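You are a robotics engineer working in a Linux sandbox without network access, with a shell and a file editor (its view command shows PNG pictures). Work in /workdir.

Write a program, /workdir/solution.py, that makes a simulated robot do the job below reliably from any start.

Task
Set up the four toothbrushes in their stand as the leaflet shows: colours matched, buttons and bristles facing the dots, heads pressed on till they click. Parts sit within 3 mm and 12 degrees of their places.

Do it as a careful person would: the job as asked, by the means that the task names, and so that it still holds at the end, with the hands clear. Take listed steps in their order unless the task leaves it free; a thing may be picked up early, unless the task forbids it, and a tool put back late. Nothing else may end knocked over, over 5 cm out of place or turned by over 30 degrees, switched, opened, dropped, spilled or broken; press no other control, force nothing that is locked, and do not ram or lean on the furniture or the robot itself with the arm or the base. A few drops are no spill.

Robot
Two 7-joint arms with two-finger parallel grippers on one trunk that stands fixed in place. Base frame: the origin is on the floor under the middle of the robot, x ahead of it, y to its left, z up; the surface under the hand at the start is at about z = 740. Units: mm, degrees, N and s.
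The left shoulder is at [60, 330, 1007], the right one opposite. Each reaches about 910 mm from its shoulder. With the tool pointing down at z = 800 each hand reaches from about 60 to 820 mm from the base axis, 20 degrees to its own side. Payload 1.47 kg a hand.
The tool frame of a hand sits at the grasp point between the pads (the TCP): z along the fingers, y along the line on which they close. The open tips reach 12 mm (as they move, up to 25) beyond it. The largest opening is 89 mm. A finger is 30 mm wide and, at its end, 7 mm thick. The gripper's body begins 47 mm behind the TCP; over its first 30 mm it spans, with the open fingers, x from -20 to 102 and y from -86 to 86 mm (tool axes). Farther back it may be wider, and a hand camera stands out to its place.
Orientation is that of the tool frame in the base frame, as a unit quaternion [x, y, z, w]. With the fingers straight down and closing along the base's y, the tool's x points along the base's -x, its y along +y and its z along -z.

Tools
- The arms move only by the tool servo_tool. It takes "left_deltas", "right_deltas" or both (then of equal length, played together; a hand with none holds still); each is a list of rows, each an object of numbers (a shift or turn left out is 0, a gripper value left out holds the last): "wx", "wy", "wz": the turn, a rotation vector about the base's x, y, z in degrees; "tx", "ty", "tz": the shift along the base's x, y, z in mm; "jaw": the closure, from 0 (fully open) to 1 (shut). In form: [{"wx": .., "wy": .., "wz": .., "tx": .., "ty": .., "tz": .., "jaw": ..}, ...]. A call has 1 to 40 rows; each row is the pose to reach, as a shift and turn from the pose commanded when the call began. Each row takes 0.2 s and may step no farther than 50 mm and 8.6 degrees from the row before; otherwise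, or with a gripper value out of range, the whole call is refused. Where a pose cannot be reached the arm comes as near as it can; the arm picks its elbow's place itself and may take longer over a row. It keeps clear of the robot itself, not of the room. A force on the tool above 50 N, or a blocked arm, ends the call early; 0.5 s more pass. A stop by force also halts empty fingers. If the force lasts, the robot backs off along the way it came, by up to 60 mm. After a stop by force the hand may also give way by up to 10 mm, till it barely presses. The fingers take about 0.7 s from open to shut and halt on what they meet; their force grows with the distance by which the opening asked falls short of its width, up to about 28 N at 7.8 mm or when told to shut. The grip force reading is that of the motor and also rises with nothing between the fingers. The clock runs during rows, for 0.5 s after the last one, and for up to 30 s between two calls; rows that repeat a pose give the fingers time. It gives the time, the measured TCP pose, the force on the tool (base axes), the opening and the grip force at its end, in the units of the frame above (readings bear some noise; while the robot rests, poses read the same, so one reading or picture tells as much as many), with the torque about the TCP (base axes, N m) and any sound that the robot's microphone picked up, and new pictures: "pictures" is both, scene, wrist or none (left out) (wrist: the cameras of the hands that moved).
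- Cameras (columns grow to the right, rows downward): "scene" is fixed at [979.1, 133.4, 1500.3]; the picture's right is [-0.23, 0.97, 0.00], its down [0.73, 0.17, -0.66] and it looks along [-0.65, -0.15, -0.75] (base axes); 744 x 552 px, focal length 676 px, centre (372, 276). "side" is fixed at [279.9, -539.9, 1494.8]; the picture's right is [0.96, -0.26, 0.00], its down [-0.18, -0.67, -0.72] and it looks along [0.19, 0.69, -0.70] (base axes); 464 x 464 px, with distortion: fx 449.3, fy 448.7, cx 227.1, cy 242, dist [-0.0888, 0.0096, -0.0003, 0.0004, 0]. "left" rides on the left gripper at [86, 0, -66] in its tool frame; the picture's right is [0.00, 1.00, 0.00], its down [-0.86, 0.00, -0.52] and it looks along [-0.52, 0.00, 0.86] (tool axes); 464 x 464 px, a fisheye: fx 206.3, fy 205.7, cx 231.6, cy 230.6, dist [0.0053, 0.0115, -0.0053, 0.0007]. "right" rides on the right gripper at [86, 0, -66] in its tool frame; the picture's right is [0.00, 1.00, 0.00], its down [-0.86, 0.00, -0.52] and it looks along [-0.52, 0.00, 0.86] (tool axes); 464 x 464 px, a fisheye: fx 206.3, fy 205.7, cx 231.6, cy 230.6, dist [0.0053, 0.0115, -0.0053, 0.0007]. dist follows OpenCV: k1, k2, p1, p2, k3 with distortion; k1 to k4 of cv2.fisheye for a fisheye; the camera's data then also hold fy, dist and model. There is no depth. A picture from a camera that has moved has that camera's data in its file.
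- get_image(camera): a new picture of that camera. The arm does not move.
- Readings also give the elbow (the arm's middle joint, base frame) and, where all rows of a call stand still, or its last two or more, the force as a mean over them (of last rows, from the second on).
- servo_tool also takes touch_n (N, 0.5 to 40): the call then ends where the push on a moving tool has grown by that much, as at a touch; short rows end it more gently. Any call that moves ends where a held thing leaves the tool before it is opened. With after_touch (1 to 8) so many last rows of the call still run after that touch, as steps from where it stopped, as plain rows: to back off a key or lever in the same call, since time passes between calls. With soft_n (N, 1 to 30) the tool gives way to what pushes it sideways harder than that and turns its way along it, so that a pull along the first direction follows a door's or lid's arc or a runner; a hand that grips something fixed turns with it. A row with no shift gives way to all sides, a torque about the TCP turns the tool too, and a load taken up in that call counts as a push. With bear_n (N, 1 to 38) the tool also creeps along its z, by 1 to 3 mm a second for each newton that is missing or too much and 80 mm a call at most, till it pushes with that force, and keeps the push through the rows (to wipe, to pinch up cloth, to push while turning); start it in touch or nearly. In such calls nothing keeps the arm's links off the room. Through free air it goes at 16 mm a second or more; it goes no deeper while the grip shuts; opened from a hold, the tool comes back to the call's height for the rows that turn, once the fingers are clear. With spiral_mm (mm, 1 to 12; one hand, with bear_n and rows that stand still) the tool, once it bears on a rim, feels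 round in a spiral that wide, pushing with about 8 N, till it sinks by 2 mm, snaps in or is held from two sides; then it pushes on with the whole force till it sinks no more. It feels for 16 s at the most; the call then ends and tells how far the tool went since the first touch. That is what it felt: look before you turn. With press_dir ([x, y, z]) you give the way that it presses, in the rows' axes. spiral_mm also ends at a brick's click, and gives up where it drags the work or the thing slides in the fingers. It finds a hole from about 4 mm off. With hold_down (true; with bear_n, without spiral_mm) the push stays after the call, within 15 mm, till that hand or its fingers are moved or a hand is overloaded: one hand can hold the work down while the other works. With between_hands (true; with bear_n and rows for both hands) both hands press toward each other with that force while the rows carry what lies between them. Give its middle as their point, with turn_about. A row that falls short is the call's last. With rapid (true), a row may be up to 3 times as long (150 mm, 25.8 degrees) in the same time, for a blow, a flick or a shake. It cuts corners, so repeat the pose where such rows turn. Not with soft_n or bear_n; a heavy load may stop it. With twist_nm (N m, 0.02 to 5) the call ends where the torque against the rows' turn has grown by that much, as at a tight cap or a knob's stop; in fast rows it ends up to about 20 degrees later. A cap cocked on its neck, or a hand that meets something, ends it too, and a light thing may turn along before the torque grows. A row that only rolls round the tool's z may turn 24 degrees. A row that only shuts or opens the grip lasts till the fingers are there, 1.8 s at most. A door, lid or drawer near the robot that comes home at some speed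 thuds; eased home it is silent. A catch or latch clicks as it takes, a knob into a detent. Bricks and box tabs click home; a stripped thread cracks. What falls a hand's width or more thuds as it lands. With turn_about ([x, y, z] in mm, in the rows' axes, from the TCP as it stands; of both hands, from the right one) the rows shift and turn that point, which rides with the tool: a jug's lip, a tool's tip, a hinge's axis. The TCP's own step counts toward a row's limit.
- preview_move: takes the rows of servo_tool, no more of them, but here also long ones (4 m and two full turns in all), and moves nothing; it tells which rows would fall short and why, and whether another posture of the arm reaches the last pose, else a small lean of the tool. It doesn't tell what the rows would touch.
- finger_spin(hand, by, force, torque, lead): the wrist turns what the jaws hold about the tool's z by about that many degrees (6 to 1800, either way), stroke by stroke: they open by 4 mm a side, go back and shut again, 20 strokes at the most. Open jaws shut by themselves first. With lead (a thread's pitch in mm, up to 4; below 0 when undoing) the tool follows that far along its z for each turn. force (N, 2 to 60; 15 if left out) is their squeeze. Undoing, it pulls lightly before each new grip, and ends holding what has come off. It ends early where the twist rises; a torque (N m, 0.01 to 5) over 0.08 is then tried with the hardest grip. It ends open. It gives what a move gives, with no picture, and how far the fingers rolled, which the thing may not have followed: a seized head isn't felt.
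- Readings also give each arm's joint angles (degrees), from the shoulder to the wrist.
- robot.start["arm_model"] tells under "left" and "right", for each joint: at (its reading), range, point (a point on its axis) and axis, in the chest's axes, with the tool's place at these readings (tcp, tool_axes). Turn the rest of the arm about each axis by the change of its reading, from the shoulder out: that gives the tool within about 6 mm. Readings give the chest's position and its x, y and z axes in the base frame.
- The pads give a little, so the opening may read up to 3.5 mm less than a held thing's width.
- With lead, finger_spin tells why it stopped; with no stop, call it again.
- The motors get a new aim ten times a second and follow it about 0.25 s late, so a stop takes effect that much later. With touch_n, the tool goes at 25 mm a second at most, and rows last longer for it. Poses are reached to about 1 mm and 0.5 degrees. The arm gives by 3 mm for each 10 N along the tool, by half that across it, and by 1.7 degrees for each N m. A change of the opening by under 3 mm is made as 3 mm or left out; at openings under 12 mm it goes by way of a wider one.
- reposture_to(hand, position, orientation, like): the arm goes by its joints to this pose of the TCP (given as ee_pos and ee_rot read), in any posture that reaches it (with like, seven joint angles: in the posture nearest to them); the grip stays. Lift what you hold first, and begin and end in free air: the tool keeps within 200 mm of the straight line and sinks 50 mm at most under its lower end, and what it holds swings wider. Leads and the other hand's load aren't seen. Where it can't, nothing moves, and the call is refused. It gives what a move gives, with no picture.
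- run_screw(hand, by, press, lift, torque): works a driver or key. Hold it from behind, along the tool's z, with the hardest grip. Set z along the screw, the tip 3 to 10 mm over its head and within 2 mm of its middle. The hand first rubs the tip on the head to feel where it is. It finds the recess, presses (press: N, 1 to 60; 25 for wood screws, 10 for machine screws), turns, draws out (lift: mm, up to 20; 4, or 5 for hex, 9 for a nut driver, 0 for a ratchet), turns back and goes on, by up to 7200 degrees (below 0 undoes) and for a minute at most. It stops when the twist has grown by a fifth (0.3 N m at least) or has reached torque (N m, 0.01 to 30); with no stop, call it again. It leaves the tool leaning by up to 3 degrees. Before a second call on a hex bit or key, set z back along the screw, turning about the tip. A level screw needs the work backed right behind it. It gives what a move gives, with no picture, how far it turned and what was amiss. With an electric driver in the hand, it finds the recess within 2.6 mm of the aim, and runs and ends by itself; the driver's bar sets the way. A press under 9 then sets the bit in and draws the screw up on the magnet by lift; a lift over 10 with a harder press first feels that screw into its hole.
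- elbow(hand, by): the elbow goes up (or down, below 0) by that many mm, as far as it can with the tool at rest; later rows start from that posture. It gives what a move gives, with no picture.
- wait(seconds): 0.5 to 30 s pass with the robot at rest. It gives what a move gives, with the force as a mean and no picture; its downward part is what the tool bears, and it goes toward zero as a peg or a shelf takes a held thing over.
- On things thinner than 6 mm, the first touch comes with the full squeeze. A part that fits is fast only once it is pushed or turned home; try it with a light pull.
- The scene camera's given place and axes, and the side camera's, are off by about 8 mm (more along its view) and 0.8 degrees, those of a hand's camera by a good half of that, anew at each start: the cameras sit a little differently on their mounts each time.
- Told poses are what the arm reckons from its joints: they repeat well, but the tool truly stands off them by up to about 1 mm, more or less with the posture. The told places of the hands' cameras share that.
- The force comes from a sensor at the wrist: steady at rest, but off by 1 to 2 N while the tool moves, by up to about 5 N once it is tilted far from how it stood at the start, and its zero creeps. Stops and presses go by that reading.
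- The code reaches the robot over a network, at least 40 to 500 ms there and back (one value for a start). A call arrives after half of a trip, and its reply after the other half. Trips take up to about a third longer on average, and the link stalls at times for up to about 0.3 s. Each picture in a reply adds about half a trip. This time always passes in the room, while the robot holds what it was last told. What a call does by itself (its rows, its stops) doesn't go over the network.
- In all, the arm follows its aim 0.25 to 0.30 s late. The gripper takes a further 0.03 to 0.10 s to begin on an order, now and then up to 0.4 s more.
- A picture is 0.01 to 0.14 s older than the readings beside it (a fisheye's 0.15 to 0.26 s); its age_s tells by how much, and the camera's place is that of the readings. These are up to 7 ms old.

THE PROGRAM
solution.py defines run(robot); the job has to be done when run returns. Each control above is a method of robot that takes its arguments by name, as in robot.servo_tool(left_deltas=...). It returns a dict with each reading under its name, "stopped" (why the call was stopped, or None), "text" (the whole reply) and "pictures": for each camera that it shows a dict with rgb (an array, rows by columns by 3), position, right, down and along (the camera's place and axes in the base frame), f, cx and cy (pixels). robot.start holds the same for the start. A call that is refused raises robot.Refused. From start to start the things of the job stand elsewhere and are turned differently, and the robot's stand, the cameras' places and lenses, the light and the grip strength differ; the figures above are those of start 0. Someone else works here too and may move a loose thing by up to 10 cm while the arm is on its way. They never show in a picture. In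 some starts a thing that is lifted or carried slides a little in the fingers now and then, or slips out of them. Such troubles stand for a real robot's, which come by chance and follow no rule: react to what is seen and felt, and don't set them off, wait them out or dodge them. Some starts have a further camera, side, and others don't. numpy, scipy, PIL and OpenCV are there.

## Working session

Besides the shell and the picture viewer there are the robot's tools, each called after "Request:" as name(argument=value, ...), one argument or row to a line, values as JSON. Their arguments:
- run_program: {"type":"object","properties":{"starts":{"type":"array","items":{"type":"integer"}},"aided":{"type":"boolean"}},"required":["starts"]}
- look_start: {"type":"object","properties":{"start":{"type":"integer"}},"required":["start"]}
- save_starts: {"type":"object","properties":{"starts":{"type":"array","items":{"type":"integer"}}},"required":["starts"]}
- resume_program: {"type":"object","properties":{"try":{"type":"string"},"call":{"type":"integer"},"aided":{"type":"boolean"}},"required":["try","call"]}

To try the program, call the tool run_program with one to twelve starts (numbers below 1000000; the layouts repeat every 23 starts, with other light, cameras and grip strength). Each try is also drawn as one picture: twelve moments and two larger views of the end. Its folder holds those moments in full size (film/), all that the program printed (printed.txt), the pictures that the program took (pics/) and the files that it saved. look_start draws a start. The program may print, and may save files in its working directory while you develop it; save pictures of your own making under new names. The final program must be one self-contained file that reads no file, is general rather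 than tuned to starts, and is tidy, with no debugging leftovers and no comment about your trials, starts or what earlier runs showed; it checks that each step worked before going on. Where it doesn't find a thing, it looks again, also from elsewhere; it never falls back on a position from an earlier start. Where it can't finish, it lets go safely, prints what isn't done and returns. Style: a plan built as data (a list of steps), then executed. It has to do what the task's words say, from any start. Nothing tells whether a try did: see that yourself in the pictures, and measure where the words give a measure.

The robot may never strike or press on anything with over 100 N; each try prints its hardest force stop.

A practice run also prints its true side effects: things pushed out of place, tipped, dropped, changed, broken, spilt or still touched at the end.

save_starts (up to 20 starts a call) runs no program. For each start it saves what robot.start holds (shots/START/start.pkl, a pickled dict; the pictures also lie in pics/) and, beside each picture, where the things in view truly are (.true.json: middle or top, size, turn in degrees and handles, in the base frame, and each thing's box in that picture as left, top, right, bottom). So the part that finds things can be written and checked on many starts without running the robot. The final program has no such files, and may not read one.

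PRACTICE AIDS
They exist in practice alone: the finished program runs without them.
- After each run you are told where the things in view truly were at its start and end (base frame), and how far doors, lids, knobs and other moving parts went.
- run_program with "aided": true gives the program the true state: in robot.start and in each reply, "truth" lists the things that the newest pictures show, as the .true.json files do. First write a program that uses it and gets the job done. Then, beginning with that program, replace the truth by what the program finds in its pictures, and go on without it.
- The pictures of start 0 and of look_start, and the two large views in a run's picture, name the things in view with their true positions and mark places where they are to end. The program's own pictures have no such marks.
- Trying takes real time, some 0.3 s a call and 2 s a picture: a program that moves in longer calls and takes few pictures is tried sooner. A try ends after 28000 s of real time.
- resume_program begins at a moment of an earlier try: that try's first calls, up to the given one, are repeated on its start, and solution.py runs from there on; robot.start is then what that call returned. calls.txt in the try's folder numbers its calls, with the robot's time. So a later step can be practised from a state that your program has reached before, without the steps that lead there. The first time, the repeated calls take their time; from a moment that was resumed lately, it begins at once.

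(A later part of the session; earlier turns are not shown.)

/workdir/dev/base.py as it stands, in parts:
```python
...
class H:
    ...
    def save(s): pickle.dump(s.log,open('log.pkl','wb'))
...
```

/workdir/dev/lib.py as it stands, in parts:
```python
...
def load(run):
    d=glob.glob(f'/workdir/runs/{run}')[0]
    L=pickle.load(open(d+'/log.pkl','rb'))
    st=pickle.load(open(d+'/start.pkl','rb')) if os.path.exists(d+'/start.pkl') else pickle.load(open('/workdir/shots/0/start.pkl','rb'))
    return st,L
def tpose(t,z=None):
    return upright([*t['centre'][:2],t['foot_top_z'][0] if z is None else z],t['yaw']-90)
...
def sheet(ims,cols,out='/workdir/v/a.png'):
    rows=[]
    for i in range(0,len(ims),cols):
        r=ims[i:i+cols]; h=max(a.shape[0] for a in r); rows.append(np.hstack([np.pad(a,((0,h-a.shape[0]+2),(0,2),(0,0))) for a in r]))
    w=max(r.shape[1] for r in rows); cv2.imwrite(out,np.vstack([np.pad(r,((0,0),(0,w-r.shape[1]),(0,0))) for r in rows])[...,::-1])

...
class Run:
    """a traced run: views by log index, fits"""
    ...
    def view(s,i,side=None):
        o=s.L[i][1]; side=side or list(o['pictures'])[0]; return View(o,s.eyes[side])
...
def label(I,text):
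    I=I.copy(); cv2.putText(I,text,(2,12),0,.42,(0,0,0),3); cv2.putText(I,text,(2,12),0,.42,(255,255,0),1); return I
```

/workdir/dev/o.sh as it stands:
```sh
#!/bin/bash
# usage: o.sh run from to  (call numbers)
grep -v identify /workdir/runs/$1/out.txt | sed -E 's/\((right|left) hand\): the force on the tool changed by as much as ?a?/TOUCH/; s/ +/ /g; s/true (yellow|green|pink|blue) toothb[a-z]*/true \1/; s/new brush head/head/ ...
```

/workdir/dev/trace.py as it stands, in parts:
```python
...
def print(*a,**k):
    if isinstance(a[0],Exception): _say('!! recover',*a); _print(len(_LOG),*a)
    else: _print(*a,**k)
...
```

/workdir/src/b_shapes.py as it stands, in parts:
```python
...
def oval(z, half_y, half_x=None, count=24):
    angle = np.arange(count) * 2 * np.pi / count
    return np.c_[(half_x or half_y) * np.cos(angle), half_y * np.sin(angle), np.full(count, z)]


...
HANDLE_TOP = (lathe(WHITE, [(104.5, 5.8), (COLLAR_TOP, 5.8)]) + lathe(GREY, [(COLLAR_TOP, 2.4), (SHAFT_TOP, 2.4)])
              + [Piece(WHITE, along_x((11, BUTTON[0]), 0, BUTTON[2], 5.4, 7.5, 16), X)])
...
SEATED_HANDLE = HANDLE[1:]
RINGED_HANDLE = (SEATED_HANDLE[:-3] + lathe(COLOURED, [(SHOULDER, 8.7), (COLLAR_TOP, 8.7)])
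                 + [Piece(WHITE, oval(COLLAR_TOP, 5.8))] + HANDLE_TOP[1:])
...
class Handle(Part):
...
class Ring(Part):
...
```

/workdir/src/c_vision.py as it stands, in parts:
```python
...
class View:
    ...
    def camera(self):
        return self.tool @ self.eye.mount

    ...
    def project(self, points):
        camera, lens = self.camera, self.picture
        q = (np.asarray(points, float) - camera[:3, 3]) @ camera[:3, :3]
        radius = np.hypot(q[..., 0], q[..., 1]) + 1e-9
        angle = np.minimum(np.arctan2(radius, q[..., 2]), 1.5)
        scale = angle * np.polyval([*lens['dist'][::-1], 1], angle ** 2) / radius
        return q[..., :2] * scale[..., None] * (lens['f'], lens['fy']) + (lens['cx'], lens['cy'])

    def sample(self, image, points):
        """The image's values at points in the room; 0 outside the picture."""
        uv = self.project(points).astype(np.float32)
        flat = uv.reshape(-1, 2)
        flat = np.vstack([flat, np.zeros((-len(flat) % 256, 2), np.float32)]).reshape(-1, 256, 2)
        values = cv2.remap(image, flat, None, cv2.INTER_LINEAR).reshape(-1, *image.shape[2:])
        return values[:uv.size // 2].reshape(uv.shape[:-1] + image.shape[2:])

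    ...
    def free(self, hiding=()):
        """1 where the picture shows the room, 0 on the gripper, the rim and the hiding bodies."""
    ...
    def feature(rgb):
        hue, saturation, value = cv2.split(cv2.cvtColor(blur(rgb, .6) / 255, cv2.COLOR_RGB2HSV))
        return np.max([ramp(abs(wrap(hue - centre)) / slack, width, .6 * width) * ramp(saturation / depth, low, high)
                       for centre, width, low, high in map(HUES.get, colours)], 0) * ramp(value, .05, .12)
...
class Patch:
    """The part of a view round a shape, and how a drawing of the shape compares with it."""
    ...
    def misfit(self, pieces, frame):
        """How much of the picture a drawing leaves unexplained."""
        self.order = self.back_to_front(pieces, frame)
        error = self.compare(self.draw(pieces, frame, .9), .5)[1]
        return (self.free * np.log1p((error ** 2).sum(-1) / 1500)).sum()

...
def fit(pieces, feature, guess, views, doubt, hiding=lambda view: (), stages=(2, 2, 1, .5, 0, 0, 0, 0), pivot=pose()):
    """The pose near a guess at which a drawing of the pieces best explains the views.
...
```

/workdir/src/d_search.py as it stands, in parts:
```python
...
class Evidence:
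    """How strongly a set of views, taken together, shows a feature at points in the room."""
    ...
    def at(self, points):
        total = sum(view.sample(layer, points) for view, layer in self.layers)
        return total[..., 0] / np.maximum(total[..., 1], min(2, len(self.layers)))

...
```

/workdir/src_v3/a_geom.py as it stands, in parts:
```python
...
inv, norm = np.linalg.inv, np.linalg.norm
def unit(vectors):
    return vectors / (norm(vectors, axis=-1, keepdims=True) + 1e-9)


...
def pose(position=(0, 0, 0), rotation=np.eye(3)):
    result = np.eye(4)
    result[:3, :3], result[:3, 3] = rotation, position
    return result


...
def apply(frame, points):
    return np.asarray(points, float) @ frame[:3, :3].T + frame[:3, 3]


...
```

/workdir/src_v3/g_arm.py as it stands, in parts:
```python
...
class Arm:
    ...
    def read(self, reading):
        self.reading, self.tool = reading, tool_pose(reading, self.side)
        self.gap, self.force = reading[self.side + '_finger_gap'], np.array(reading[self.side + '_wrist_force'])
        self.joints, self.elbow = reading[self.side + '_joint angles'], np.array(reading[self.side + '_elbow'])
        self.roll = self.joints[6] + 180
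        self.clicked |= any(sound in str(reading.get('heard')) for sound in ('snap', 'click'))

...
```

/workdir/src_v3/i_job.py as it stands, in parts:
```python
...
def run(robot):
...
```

```bash
cd /workdir && dev/o.sh 015_start3 231 250 | cut -c1-150; python3 - <<'E'
exec(open('/workdir/dev/lib.py').read())
R=Run('015_start3'); print(R.L[247][1]['text'][:600])
E
dev/o.sh 015_start3 20 38 | cut -c1-150
```

```text
231 l t634 press/feel_in [629.0 115.5 918.1 0.8 -6.8 -166.0] F[-0.9 -0.2 8.3] g13.1/27 held [630.4 115.5 884.1]
232 l t636 press/feel_in [627.6 116.1 911.8 1.1 -6.7 -166.0] F[-0.3 -0.2 5.9] g13.1/28 held [628.9 116.2 877.8]
233 l t638 press/feel_in [627.6 116.3 913.0 1.1 -6.4 -166.0] F[-0.1 0.1 -0.7] g13.1/28 held [628.8 116.5 879.0]
234 l t640 let_go/give [626.9 116.0 911.9 1.1 -6.4 -166.0] F[-0.1 0.0 0.3] g29.3/0 
235 l t642 let_go/give [627.0 116.0 992.7 1.1 -6.4 -166.0] F[0.0 0.3 0.0] g29.3/0 
 measure_head HEAD [629.5 116.1 879.2] yaw-34 lean0.1 d[0.8 0.1 0.1][0.1 -0.0 1.7] m0.87 s0.69 true head [631 115] yaw-34 tilt1 z[880 955]
== face 2
236 l t644 travel/look_from [587.0 57.8 1004.1 0.2 0.0 -164.7] F[-0.3 -0.1 0.0] g50.0/0 
 measure_head HEAD [628.9 115.7 879.0] yaw-31 lean0.6 d[-0.2 -0.7 -0.1][-0.6 0.3 2.4] m0.65 s0.85 true head [631 115] yaw-34 tilt1 z[880 955]
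237 l t648 travel/click [628.9 116.0 993.8 0.1 0.1 150.2] F[0.3 0.1 0.1] g34.8/0 
 measure_head HEAD [629.5 115.2 879.1] yaw-33 lean0.7 d[0.7 -0.1 0.1][-0.2 -0.5 -1.4] m0.80 s0.77 true head [631 115] yaw-34 tilt1 z[880 955]
238 l t650 click/run [628.9 116.0 993.8 0.1 0.1 150.2] F[0.2 0.1 0.0] g0.0/22 
239 l t652 home_in/click [630.0 116.8 987.0 0.1 0.1 150.2] F[0.3 0.2 0.0] g0.0/22 
240 l t653 home_in/click [629.9 115.1 982.4 0.1 0.1 150.2] F[0.2 0.3 0.2] g0.0/22 
241 l t654 home_in/click [629.9 115.5 980.8 0.1 0.1 150.2] F[0.0 0.1 0.5] g0.0/22 TOUCHw 
242 l t656 press/click [630.1 115.7 980.7 0.1 -0.3 150.2] F[-0.4 -0.1 5.4] g0.0/22 
243 l t657 press/click [631.2 114.7 980.5 -0.1 -0.6 150.2] F[-0.3 0.4 9.8] g0.0/22 
244 l t659 press/click [629.5 115.7 979.9 -0.2 -0.8 150.2] F[-0.2 0.2 13.0] g0.0/22 
245 l t660 press/click [631.1 115.4 979.2 -0.4 -1.0 150.2] F[-0.1 0.3 17.7] g0.0/22 
246 l t662 press/click [629.5 115.1 978.8 -0.5 -1.3 150.2] F[-0.1 0.1 20.6] g0.0/22 
247 l t663 press/click [630.9 115.1 978.4 -0.5 -1.5 150.2] F[-0.1 0.1 24.8] g0.0/22 
248 l t665 press/click [629.3 115.5 974.2 -0.5 -1.4 150.1] F[-0.1 0.4 1.2] g0.0/23 (left hand): the force on the tool passed its limit at 50 snap 
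!! recover the left arm did not get through
249 l t666 recover/run [629.7 116.1 973.1 -0.5 -1.4 150.1] F[0.0 0.1 -0.2] g35.9/0 
250 l t668 recover [629.1 115.6 1033.5 -0.5 -1.5 150.1] F[0.0 0.2 0.2] g35.9/0 
t: 664.9
left_ee_pos: [629.3, 115.5, 974.2]
left_ee_rot: [0.966, -0.258, 0.013, 0.001]
left_wrist_force: [-0.1, 0.4, 1.2]
left_moment: [-0.09, 0.01, 0.0]
left_finger_gap: 0.0
left_gripper_force: 22.6
left_joint angles: [18.7, 26.0, 2.5, 81.4, -1.2, 71.1, -8.5]
left_elbow: [226.1, 271.1, 1247.0]
right_ee_pos: [400.0, -430.6, 1059.6]
right_ee_rot: [0.574, 0.819, 0.0, 0.001]
right_wrist_force: [-0.1, -0.1, -0.7]
right_moment: [0.03, 0.0, 0.0]
right_finger_gap: 49.6
right_gripper_force: 0.0
right_joint angles: [13.6, -27.1, -23.7, 125.1, -10.7, 80.1, -116.0]
right_elbow: [-23.0, -372.1, 1290.1]
le
20 l t103 close_on/take [531.9 291.3 862.8 0.1 -0.3 47.2] F[-0.1 0.2 0.2] g50.0/0 
21 l t105 close_on/take [531.9 291.3 863.1 0.0 -0.4 47.2] F[-0.1 0.1 0.2] g25.6/28 
22 l t107 take/put [531.0 291.6 899.1 0.1 -0.3 47.2] F[0.0 0.2 -0.8] g4.8/26 (left hand): the held thing left the tool; the commanded p held [530.6 29
!! recover the yellow handle has slipped in the fingers
23 l t108 tighten/recover [531.0 291.6 899.1 0.1 -0.3 47.2] F[0.0 0.1 -0.7] g4.8/26 
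24 l t110 set_down/recover [531.5 291.5 898.9 0.0 -0.4 47.2] F[0.0 0.0 0.0] g4.8/26 TOUCHw held [531.2 291.0 751.2]
25 l t111 let_go/set_down [531.5 291.5 898.9 0.1 -0.3 47.2] F[0.1 0.0 0.0] g16.7/0 
26 l t113 let_go/set_down [531.4 291.5 960.9 0.0 -0.4 47.2] F[0.0 0.0 0.1] g16.7/0 
27 l t115 recover/run [531.4 291.5 960.7 0.1 -0.3 47.2] F[-0.1 0.2 0.0] g35.9/0 
== take yellow handle slot 3
28 l t117 travel/look_from [451.5 268.4 886.2 -0.1 0.2 45.2] F[0.2 0.3 0.0] g50.0/0 
 measure HANDLE [531.1 290.4 751.4] yaw-132 lean0.0 d[1.9 -0.5 -0.1][0.0 0.0 0.0] m0.90 s0.93 true yellow [531 291] yaw-133 tilt0 z[752 884]
 measure HANDLE [530.9 290.7 751.5] yaw-117 lean0.0 d[-0.1 -0.4 0.1][0.0 0.0 0.0] m0.90 s0.93 true yellow [531 291] yaw-133 tilt0 z[752 884]
 front False
29 l t120 travel/look_from [514.2 262.7 921.1 0.0 -0.0 60.0] F[-0.2 0.2 0.2] g50.0/0 
 measure HANDLE [530.9 290.2 751.9] yaw-130 lean0.0 d[0.4 -0.0 0.4][0.0 0.0 -13.0] m0.83 s0.92 true yellow [531 291] yaw-133 tilt0 z[752 884]
 front True
30 l t122 travel/close_on [530.3 290.8 925.7 0.0 -0.1 49.9] F[-0.1 0.2 -0.1] g50.0/0 
 measure HANDLE [530.8 290.3 751.8] yaw-133 lean0.0 d[0.0 0.0 -0.1][0.0 0.0 -2.2] m0.78 s0.90 true yellow [531 291] yaw-133 tilt0 z[752 884]
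31 l t124 close_on/take [530.2 290.6 917.8 0.0 -0.0 47.4] F[-0.3 0.0 -0.2] g50.0/0 
32 l t127 close_on/take [530.7 290.1 863.4 0.1 0.0 47.4] F[-0.2 0.1 0.0] g50.0/0 
 measure HANDLE [531.1 290.5 751.1] yaw-132 lean0.0 d[-0.3 0.0 -0.6][0.0 0.0 0.4] m0.86 s0.91 true yellow [531 291] yaw-133 tilt0 z[752 884]
33 l t129 close_on/take [530.8 290.1 863.7 0.0 -0.0 47.4] F[-0.1 0.1 0.1] g25.6/28 
34 l t131 take/put [530.0 290.6 899.8 0.0 -0.0 47.4] F[-0.3 0.0 -0.9] g25.6/28 held [530.3 290.9 787.2]
35 l t133 travel/line_up [548.1 271.9 1020.9 0.1 0.2 60.9] F[-0.2 -0.2 0.0] g0.0/20 (left hand): the held thing left the tool; the commanded p thud he
!! recover the yellow handle has slipped in the fingers
36 l t134 tighten/recover [548.1 271.8 1021.0 -0.1 0.1 60.7] F[-0.1 0.1 -0.2] g0.0/22 
37 l t136 recover/run [548.1 271.8 1021.0 -0.1 0.1 60.7] F[-0.2 0.0 0.0] g35.9/0 
!! search yellow handle 3
38 l t138 travel/look_at [497.6 239.4 950.9 -0.3 0.2 33.1] F[-0.1 0.0 0.0] g88.7/0 
```

```bash
cd /workdir && ls runs/015_start3 | head -20; sed -n 245,268p runs/015_start3/calls.txt | cut -c1-200; python3 - <<'E'
exec(open('/workdir/dev/lib.py').read())
for s in range(1,13):
    R=Run(f'015_start{s}'); out=[]
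    for i,(w,o) in enumerate(R.L):
        if o.get('heard') and 'snap' in str(o['heard']):
            sd='left' if norm(R.L[i-1][1]['left_wrist_force'])>norm(R.L[i-1][1]['right_wrist_force']) else 'right'
            out.append('%s %.0f>%.0f%s'%(w[6:9],R.L[i-1][1][sd+'_wrist_force'][2],o[sd+'_wrist_force'][2],' STOP' if o['stopped'] else ''))
    print(s,out, [o['stopped'][:150] for w,o in R.L if o['stopped'] and 'limit' in o['stopped']][:1])
E
```

```text
calls.txt
film
film.png
fits.pkl
log.pkl
out.txt
pics
printed.txt
solution.py
start.pkl
245 660.1 s servo_tool
246 661.7 s servo_tool
247 663.2 s servo_tool
248 664.9 s servo_tool
249 666.4 s servo_tool
250 668.0 s servo_tool
251 670.3 s servo_tool
252 672.2 s servo_tool
253 673.7 s servo_tool
254 675.0 s servo_tool
255 676.9 s servo_tool
256 678.1 s servo_tool
257 679.6 s servo_tool
258 681.0 s servo_tool
259 682.5 s servo_tool
260 684.0 s servo_tool
261 685.5 s servo_tool
262 686.9 s servo_tool
263 688.4 s servo_tool
264 689.9 s servo_tool
265 691.8 s servo_tool
266 693.3 s servo_tool
267 695.0 s servo_tool
268 697.2 s servo_tool
1 ['cli 23>23', 'cli 25>24'] []
2 ['cli 29>29', 'cli 14>13', 'cli 20>19'] []
3 ['cli 13>12', 'cli 25>1 STOP'] ['stopped in row 3 (left hand): the force on the tool passed its limit at 50 N (the readings are from after the stop); the commanded pose is now the mea']
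4 ['cli 22>22', 'cli 22>21', 'cli 18>17', 'cli 28>28'] []
5 ['cli 25>24', 'cli 13>14'] []
6 ['cli 17>16', 'cli 20>21', 'cli 29>30', 'cli 21>21'] []
7 ['cli 18>17', 'cli 18>18', 'cli 24>24', 'cli 27>26'] []
8 ['cli 20>19', 'cli 18>18', 'cli 20>20', 'cli 24>24'] []
9 ['cli 18>18', 'cli 18>17', 'cli 17>16', 'cli 25>25'] []
10 ['cli 16>17', 'cli 23>22', 'cli 17>16', 'cli 14>12'] []
11 ['cli 26>26', 'cli 17>16', 'cli 20>19', 'cli 12>13'] []
12 ['cli 14>13', 'cli 19>19'] []
```

```bash
cd /workdir && python3 - <<'E'
exec(open('/workdir/dev/lib.py').read())
for s in range(1,13):
    R=Run(f'015_start{s}'); T0=R.st['truth']; seen=[(t['name'],np.array(t['centre'])) for t in T0]
    for i,(w,o) in enumerate(R.L[:400]):
        for t in o.get('truth') or []:
            n=t['name']; c=np.array(t['centre'])
            if i>14 and any(k in n for k in('handle','ring','head','stand')): continue
            if any(m==n and norm(c-d)<4 for m,d in seen): continue
            old=[d for m,d in seen if m==n]; seen.append((n,c))
            if old and 'head' not in n or len(old)>=4: print(s,i+1,n,c,old[-1])
    print(s,len(T0),end='; ')
print(sorted(set(n for n,_ in seen)))
E
```

```text
1 10 boat funnel [645. 590. 762.] [645. 535. 762.]
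1 13; 2 9 boat funnel [595. 590. 762.] [595. 535. 762.]
2 14; 3 14; 4 10 boat funnel [545. 590. 762.] [545. 535. 762.]
4 14; 5 9 boat funnel [595. 690. 762.] [595. 635. 762.]
5 14; 6 14; 7 10 boat funnel [645. 590. 762.] [645. 535. 762.]
7 14; 8 9 boat funnel [595. 640. 762.] [595. 585. 762.]
8 14; 9 9 boat funnel [495. 690. 762.] [495. 635. 762.]
9 14; 10 9 boat funnel [595. 640. 762.] [595. 585. 762.]
10 14; 11 9 boat funnel [545. 590. 762.] [545. 535. 762.]
11 14; 12 9 boat funnel [495. 690. 762.] [495. 635. 762.]
12 14; ['blue marker ring', 'blue toothbrush handle', 'boat funnel', 'funnel crown', 'green marker ring', 'green toothbrush handle', 'grey work board', 'new brush head', 'pink marker ring', 'pink toothbrush handle', 'toothbrush leaflet', 'toothbrush stand', 'yellow marker ring', 'yellow toothbrush handle']
```

```bash
cd /workdir && python3 - <<'E'
exec(open('/workdir/dev/lib.py').read())
D={}
for s in range(1,13):
    R=Run(f'015_start{s}')
    for f in R.fits:
        if f['who']!='identify' and f['name']!='HEAD': D.setdefault((f['who'],f['name']),[]).append((round(float(f['fit'][2]),2),s,f['call']))
for k,v in D.items(): print(k,len(v),sorted(v)[:9],np.percentile([x[0] for x in v],[10,50]))
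E
cat runs/015_start{6,10}/printed.txt; dev/o.sh 015_start6 99 106 | cut -c1-150;  dev/o.sh 015_start10 168 178 | cut -c1-150
```

```text
('measure_stand', 'STAND_TOP') 129 [(0.14, 10, 175), (0.22, 10, 174), (0.26, 10, 173), (0.42, 1, 389), (0.74, 7, 52), (0.77, 7, 53), (0.86, 1, 44), (0.86, 10, 189), (0.87, 2, 56)] [0.89 0.95]
('measure', 'HANDLE') 216 [(0.53, 1, 407), (0.53, 1, 419), (0.54, 1, 411), (0.54, 1, 423), (0.57, 1, 398), (0.57, 1, 403), (0.58, 8, 48), (0.59, 1, 398), (0.61, 1, 415)] [0.78 0.9 ]
('measure_grip', 'HANDLE') 100 [(0.61, 8, 54), (0.64, 8, 55), (0.68, 2, 158), (0.72, 1, 44), (0.72, 1, 45), (0.73, 2, 157), (0.73, 2, 171), (0.73, 3, 61), (0.73, 7, 23)] [0.73 0.83]
('measure_handle', 'SEATED_HANDLE') 145 [(-0.07, 1, 391), (0.47, 2, 177), (0.57, 2, 213), (0.6, 2, 214), (0.61, 5, 104), (0.61, 7, 93), (0.62, 1, 152), (0.63, 1, 107), (0.63, 2, 163)] [0.64 0.77]
('measure', 'RING') 147 [(0.6, 1, 147), (0.61, 1, 147), (0.62, 1, 149), (0.75, 10, 87), (0.78, 3, 101), (0.78, 7, 76), (0.78, 12, 98), (0.78, 12, 111), (0.79, 1, 103)] [0.81 0.89]
('measure_grip', 'RING') 96 [(0.43, 8, 97), (0.52, 5, 105), (0.52, 8, 98), (0.55, 5, 104), (0.55, 11, 83), (0.55, 12, 77), (0.56, 2, 187), (0.56, 5, 79), (0.56, 11, 84)] [0.57 0.71]
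('measure_handle', 'RINGED_HANDLE') 110 [(-0.06, 10, 187), (0.0, 1, 390), (0.54, 1, 329), (0.58, 7, 239), (0.59, 1, 330), (0.59, 2, 386), (0.59, 7, 167), (0.59, 7, 240), (0.62, 7, 168)] [0.63 0.8 ]
103 doubt_slot 2
103 find_stand
107 search green ring
taps Ha1 Ha1 Ha1 Ha2 Ri1 Ri1 Ri1 Ri1 He1 He1 He1 He1
yaws b-1 p0 g-3 y0 n0 n1 n2 n1
172 doubt_slot 0
172 find_stand
175 the stand is not to be seen
188 find_stand
189 the seat of the teal head is not where it was
taps Ha1 Ha1 Ha1 Ha1 Ri1 Ri4 Ri1 Ri8 He1 He1 He1 He1
yaws b2 p-1 g-1 y1 n-4 n-1 n-2 n2
99 r t285 press/feel_in [582.7 7.4 892.3 0.2 -0.5 107.8] F[-0.6 -0.9 5.6] g17.6/28 held [582.7 8.2 866.6]
100 r t286 press/feel_in [582.9 8.1 892.5 0.3 -0.5 107.8] F[-1.0 -1.8 8.3] g17.6/28 held [582.9 8.9 866.8]
101 r t288 press/feel_in [582.4 8.3 892.5 0.2 -0.3 107.8] F[0.0 -0.3 0.6] g17.6/28 held [582.3 9.1 866.8]
102 r t289 let_go/give [582.5 8.2 892.7 0.2 -0.3 107.8] F[0.0 -0.2 0.0] g27.6/0 
103 r t291 let_go/give [582.9 8.3 950.8 0.2 -0.3 107.8] F[-0.1 0.0 -0.1] g27.6/0 
!! doubt_slot 2
!! find_stand
104 r t296 travel/look_at [538.6 28.3 974.7 0.2 -0.2 -92.8] F[0.4 0.1 0.3] g27.6/0 
105 r t300 travel/look_at [514.7 39.0 987.6 0.1 -0.0 -5.2] F[0.0 0.1 0.2] g27.6/0 
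 measure_stand STAND_TOP [575.2 32.9 787.7] yaw-177 lean0.0 d[-0.5 -0.2 0.3][0.0 0.0 0.9] m0.91 s0.91 true stand [575 34] yaw-177 tilt0 z[752 788]
106 r t303 travel/look_from [624.2 36.5 918.1 6.5 -10.1 -0.2] F[0.0 0.0 0.1] g49.7/0 
 measure_handle RINGED_HANDLE [582.8 7.4 760.0] yaw-177 lean0.0 d[-0.3 0.2 -0.1][0.0 0.0 -0.0] m0.78 s0.83 true green [582 8] yaw-179 tilt0 z[762 894]
168 r t390 press/feel_in [557.3 -70.4 891.7 0.1 -0.1 -32.8] F[-0.4 -0.9 5.5] g16.8/28 held [560.6 -72.5 866.8]
169 r t391 press/feel_in [557.2 -70.4 891.6 0.2 -0.3 -32.9] F[-0.3 -1.3 7.9] g16.8/28 held [560.5 -72.4 866.7]
170 r t392 press/feel_in [557.1 -70.5 891.8 0.1 0.2 -32.8] F[0.0 -0.4 0.6] g16.8/28 held [560.2 -72.6 866.8]
171 r t393 let_go/give [557.0 -70.5 891.8 0.1 0.2 -32.8] F[0.1 -0.1 -0.1] g27.3/0 
172 r t395 let_go/give [556.6 -70.1 949.9 0.1 0.2 -32.8] F[0.0 -0.3 -0.1] g27.3/0 
!! doubt_slot 0
!! find_stand
173 r t397 travel/look_at [559.4 -12.3 987.2 -0.3 0.0 -11.3] F[-0.3 0.1 0.1] g27.3/0 
 measure_stand STAND_TOP [595.4 -3.3 787.5] yaw-47 lean0.0 d[2.2 -3.3 -0.0][0.0 0.0 -0.6] m0.26 s0.46 true stand [619 -24] yaw-48 tilt0 z[752 788]
174 r t399 travel/look_at [537.9 93.8 987.3 -0.5 -0.1 -8.5] F[0.0 -0.3 -0.1] g27.3/0 
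 measure_stand STAND_TOP [596.3 -1.9 787.5] yaw-47 lean0.0 d[1.8 -1.6 -0.1][0.0 0.0 -0.8] m0.22 s0.34 true stand [619 -24] yaw-48 tilt0 z[752 788]
175 r t404 travel/look_at [536.4 9.1 987.6 -0.0 0.6 -98.2] F[0.1 0.0 0.0] g27.3/0 
 measure_stand STAND_TOP [597.5 -2.6 787.5] yaw-46 lean0.0 d[3.2 -1.3 -0.0][0.0 0.0 -0.2] m0.14 s0.29 true stand [619 -24] yaw-48 tilt0 z[752 788]
!! recover the stand is not to be seen
176 r t406 recover/run [536.4 9.1 987.4 -0.0 0.6 -98.2] F[0.1 0.0 -0.1] g36.0/0 
== take teal head slot 3
177 r t411 travel/look_from [452.8 -220.9 876.7 -0.5 0.1 -15.1] F[0.2 -0.2 0.1] g50.0/0 
 measure HEAD [489.9 -187.2 752.2] yaw-172 lean0.0 d[-0.2 0.1 -0.1][0.0 0.0 0.0] m0.08 s0.68 true head [487 -188] yaw-168 tilt0 z[752 827]
 measure HEAD [490.0 -187.2 752.1] yaw-172 lean0.0 d[-0.1 0.0 -0.1][0.0 0.0 0.0] m0.08 s0.68 true head [487 -188] yaw-168 tilt0 z[752 827]
 front False
178 r t413 travel/look_from [453.0 -221.8 876.7 -0.5 0.1 -15.1] F[0.1 -0.1 0.0] g50.0/0 
 measure HEAD [489.3 -187.4 752.1] yaw-172 lean0.0 d[0.3 0.0 -0.1][0.0 0.0 0.0] m0.18 s0.66 true head [487 -188] yaw-168 tilt0 z[752 827]
 measure HEAD [489.2 -187.5 752.1] yaw-172 lean0.0 d[0.1 0.0 0.0][0.0 0.0 0.0] m0.18 s0.66 true head [487 -188] yaw-168 tilt0 z[752 827]
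 front False
```

```bash
cd /workdir && cat > dev/t4.py <<'E'
exec(open('/workdir/dev/lib.py').read())
ims=[]
for run,calls in(('015_start6',(103,107,108)),('015_start10',(172,)),('015_start1',(142,))):
    R=Run(run)
    for c in calls:
        v=R.view(c-1); T=[t for t in R.L[c-1][1]['truth'] if 'ring' in t['name'] and t['foot_top_z'][0]>800]
        t=min(T,key=lambda t:norm(np.array(t['centre'][:2])-v.tool[:2,3])) if c not in(107,108) else [t for t in T if 'green' in t['name']][0]
        u=v.project(t['centre']).round().astype(int); rgb=np.pad(v.rgb,((30,30),(30,30),(0,0)))[u[1]:u[1]+60,u[0]:u[0]+60]
        f=Ring(t['name'].split()[0]).feature(rgb)
        ims.append(label(cv2.resize(np.vstack([np.clip(rgb,0,255),np.dstack([f*255]*3)]).astype(np.uint8),None,fx=5,fy=5,interpolation=cv2.INTER_CUBIC),f"{run[4:]} {c} {t['foot_top_z']}"))
sheet(ims,5)
E
python3 dev/t4.py
```

```text
(no output)
```

View /workdir/v/a.png

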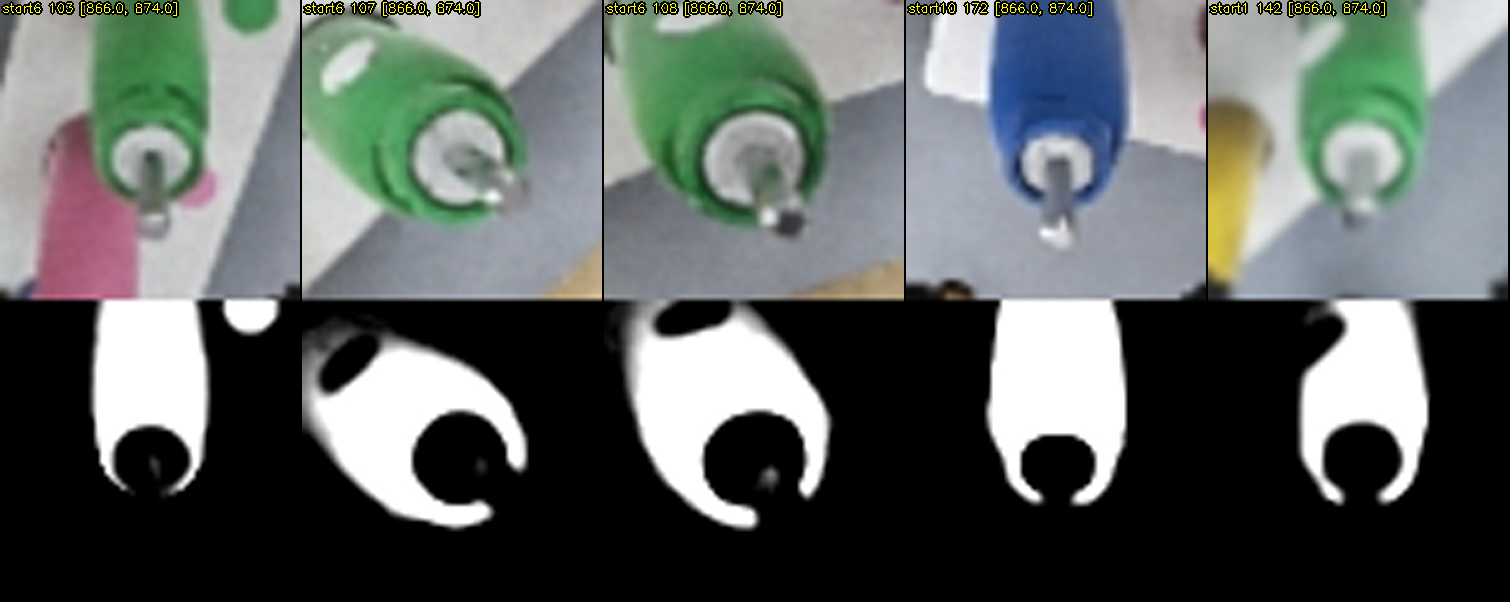

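```bash
cd /workdir && cat > dev/t5.py <<'E'
exec(open('/workdir/dev/lib.py').read())
rows=[]
for run in sys.argv[2:]:
    R=Run(run)
    for i,(w,o) in enumerate(R.L):
        if not o.get('pictures') or not(w.startswith('let_go/give') or 'look_from' in w): continue
        v=R.view(i); T=o['truth']
        for t in [t for t in T if 'handle' in t['name'] and abs(t['foot_top_z'][0]-762)<1.5]:
            c=t['name'].split()[0]; p=np.array(t['centre'][:2])
            if norm(p-v.tool[:2,3])>(30 if 'let_go' in w else 110) or any('head' in h['name'] and norm(np.array(h['centre'][:2])-p)<12 for h in T): continue
            ring=any('ring' in h['name'] and norm(np.array(h['centre'][:2])-p)<4 for h in T)
            g=pose(np.random.randn(3))@tpose(t); F=Handle(c).feature
            if v.sample(v.free(),apply(g,oval(110,12))).min()<.9: continue
            fs=[fit(P,F,g,[v],(2,2,.7,0,0,0),stages=(1.5,1,.5,0,0,0)) for P in(RINGED_HANDLE,SEATED_HANDLE)]
            E=Evidence([v],F); s=unit(v.camera[:3,3]-apply(g,110*Z)); tw=unit(s*(1,1,0)); sd=np.cross(Z,tw); up=np.cross(s,sd)
            c0=apply(fs[0].pose,112*Z); k=np.linspace(-14,14,57)
            # extent of the uncoloured patch toward the foot, beside the shaft, from its widest row
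            G=1-E.at(c0+k[:,None,None]*up*-1*np.sign(up[2])+k[None,:,None]*sd)
            pat=Patch(v,HANDLE_TOP[:1],g,F,lambda v:(),6)
            rows.append((ring,np.degrees(np.arcsin(s[2])),pat.misfit(SEATED_HANDLE,fs[1].pose)-pat.misfit(RINGED_HANDLE,fs[0].pose),
                         E.at(np.array([apply(fs[0].pose,107.5*Z)+5.8*tw]))[0],E.at(np.array([apply(fs[1].pose,107.5*Z)+5.8*tw]))[0]))
np.save(sys.argv[1],np.array(rows))
E
(python3 dev/t5.py v/a.npy 015_start{1,2,3,4,5,6} &  python3 dev/t5.py v/b.npy 015_start{7,8,9,10,11,12}; wait); python3 -c "
import numpy as np; np.set_printoptions(precision=2,suppress=True,linewidth=200)
A=np.vstack([np.load('v/a.npy'),np.load('v/b.npy')]); print(len(A))
for lo,hi in((0,45),(45,55),(55,65),(65,75),(75,90)):
  for r in(1,0):
    B=A[(A[:,0]==r)&(A[:,1]>=lo)&(A[:,1]<hi)]
    if len(B): print(lo,hi,'ring' if r else 'none',len(B),*[np.percentile(B[:,k],[0,10,50,90,100]) for k in(2,3,4)])"
```

```text
241
0 45 ring 4 [-100.68  -89.87  108.29  447.13  518.24] [0.84 0.89 1.   1.   1.  ] [0.03 0.07 0.17 0.67 0.88]
0 45 none 3 [-1742.66 -1549.79  -778.29  -605.4   -562.18] [0.   0.   0.   0.45 0.57] [0. 0. 0. 0. 0.]
45 55 ring 22 [-186.05 -102.59   31.06  185.23  617.07] [0.9  0.95 1.   1.   1.  ] [0.  0.  0.2 1.  1. ]
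45 55 none 11 [-1224.87  -878.01  -511.82  -492.46  -482.01] [0.   0.   0.   0.03 0.04] [0. 0. 0. 0. 0.]
55 65 ring 75 [-179.49 -121.84  -14.05  110.92  348.69] [0.36 0.84 1.   1.   1.  ] [0.   0.   0.13 0.93 1.  ]
55 65 none 35 [-2160.32  -601.14  -421.23  -252.69  -181.98] [0.   0.   0.   0.93 1.  ] [0.   0.   0.   0.   0.09]
65 75 ring 73 [-164.71  -99.32  -24.2   173.83  372.43] [0.04 0.55 0.84 1.   1.  ] [0.   0.   0.14 0.66 0.86]
65 75 none 5 [-444.08 -395.17 -177.22 -126.4  -101.16] [0.   0.   0.07 0.56 0.69] [0. 0. 0. 0. 0.]
75 90 ring 9 [-73.71 -20.55   2.12  24.92  27.39] [0.3  0.31 0.47 0.58 0.59] [0.06 0.09 0.13 0.31 0.35]
75 90 none 4 [-314.49 -249.02  -79.92  -44.05  -35.68] [0.   0.   0.13 0.39 0.45] [0.   0.   0.   0.13 0.18]
```

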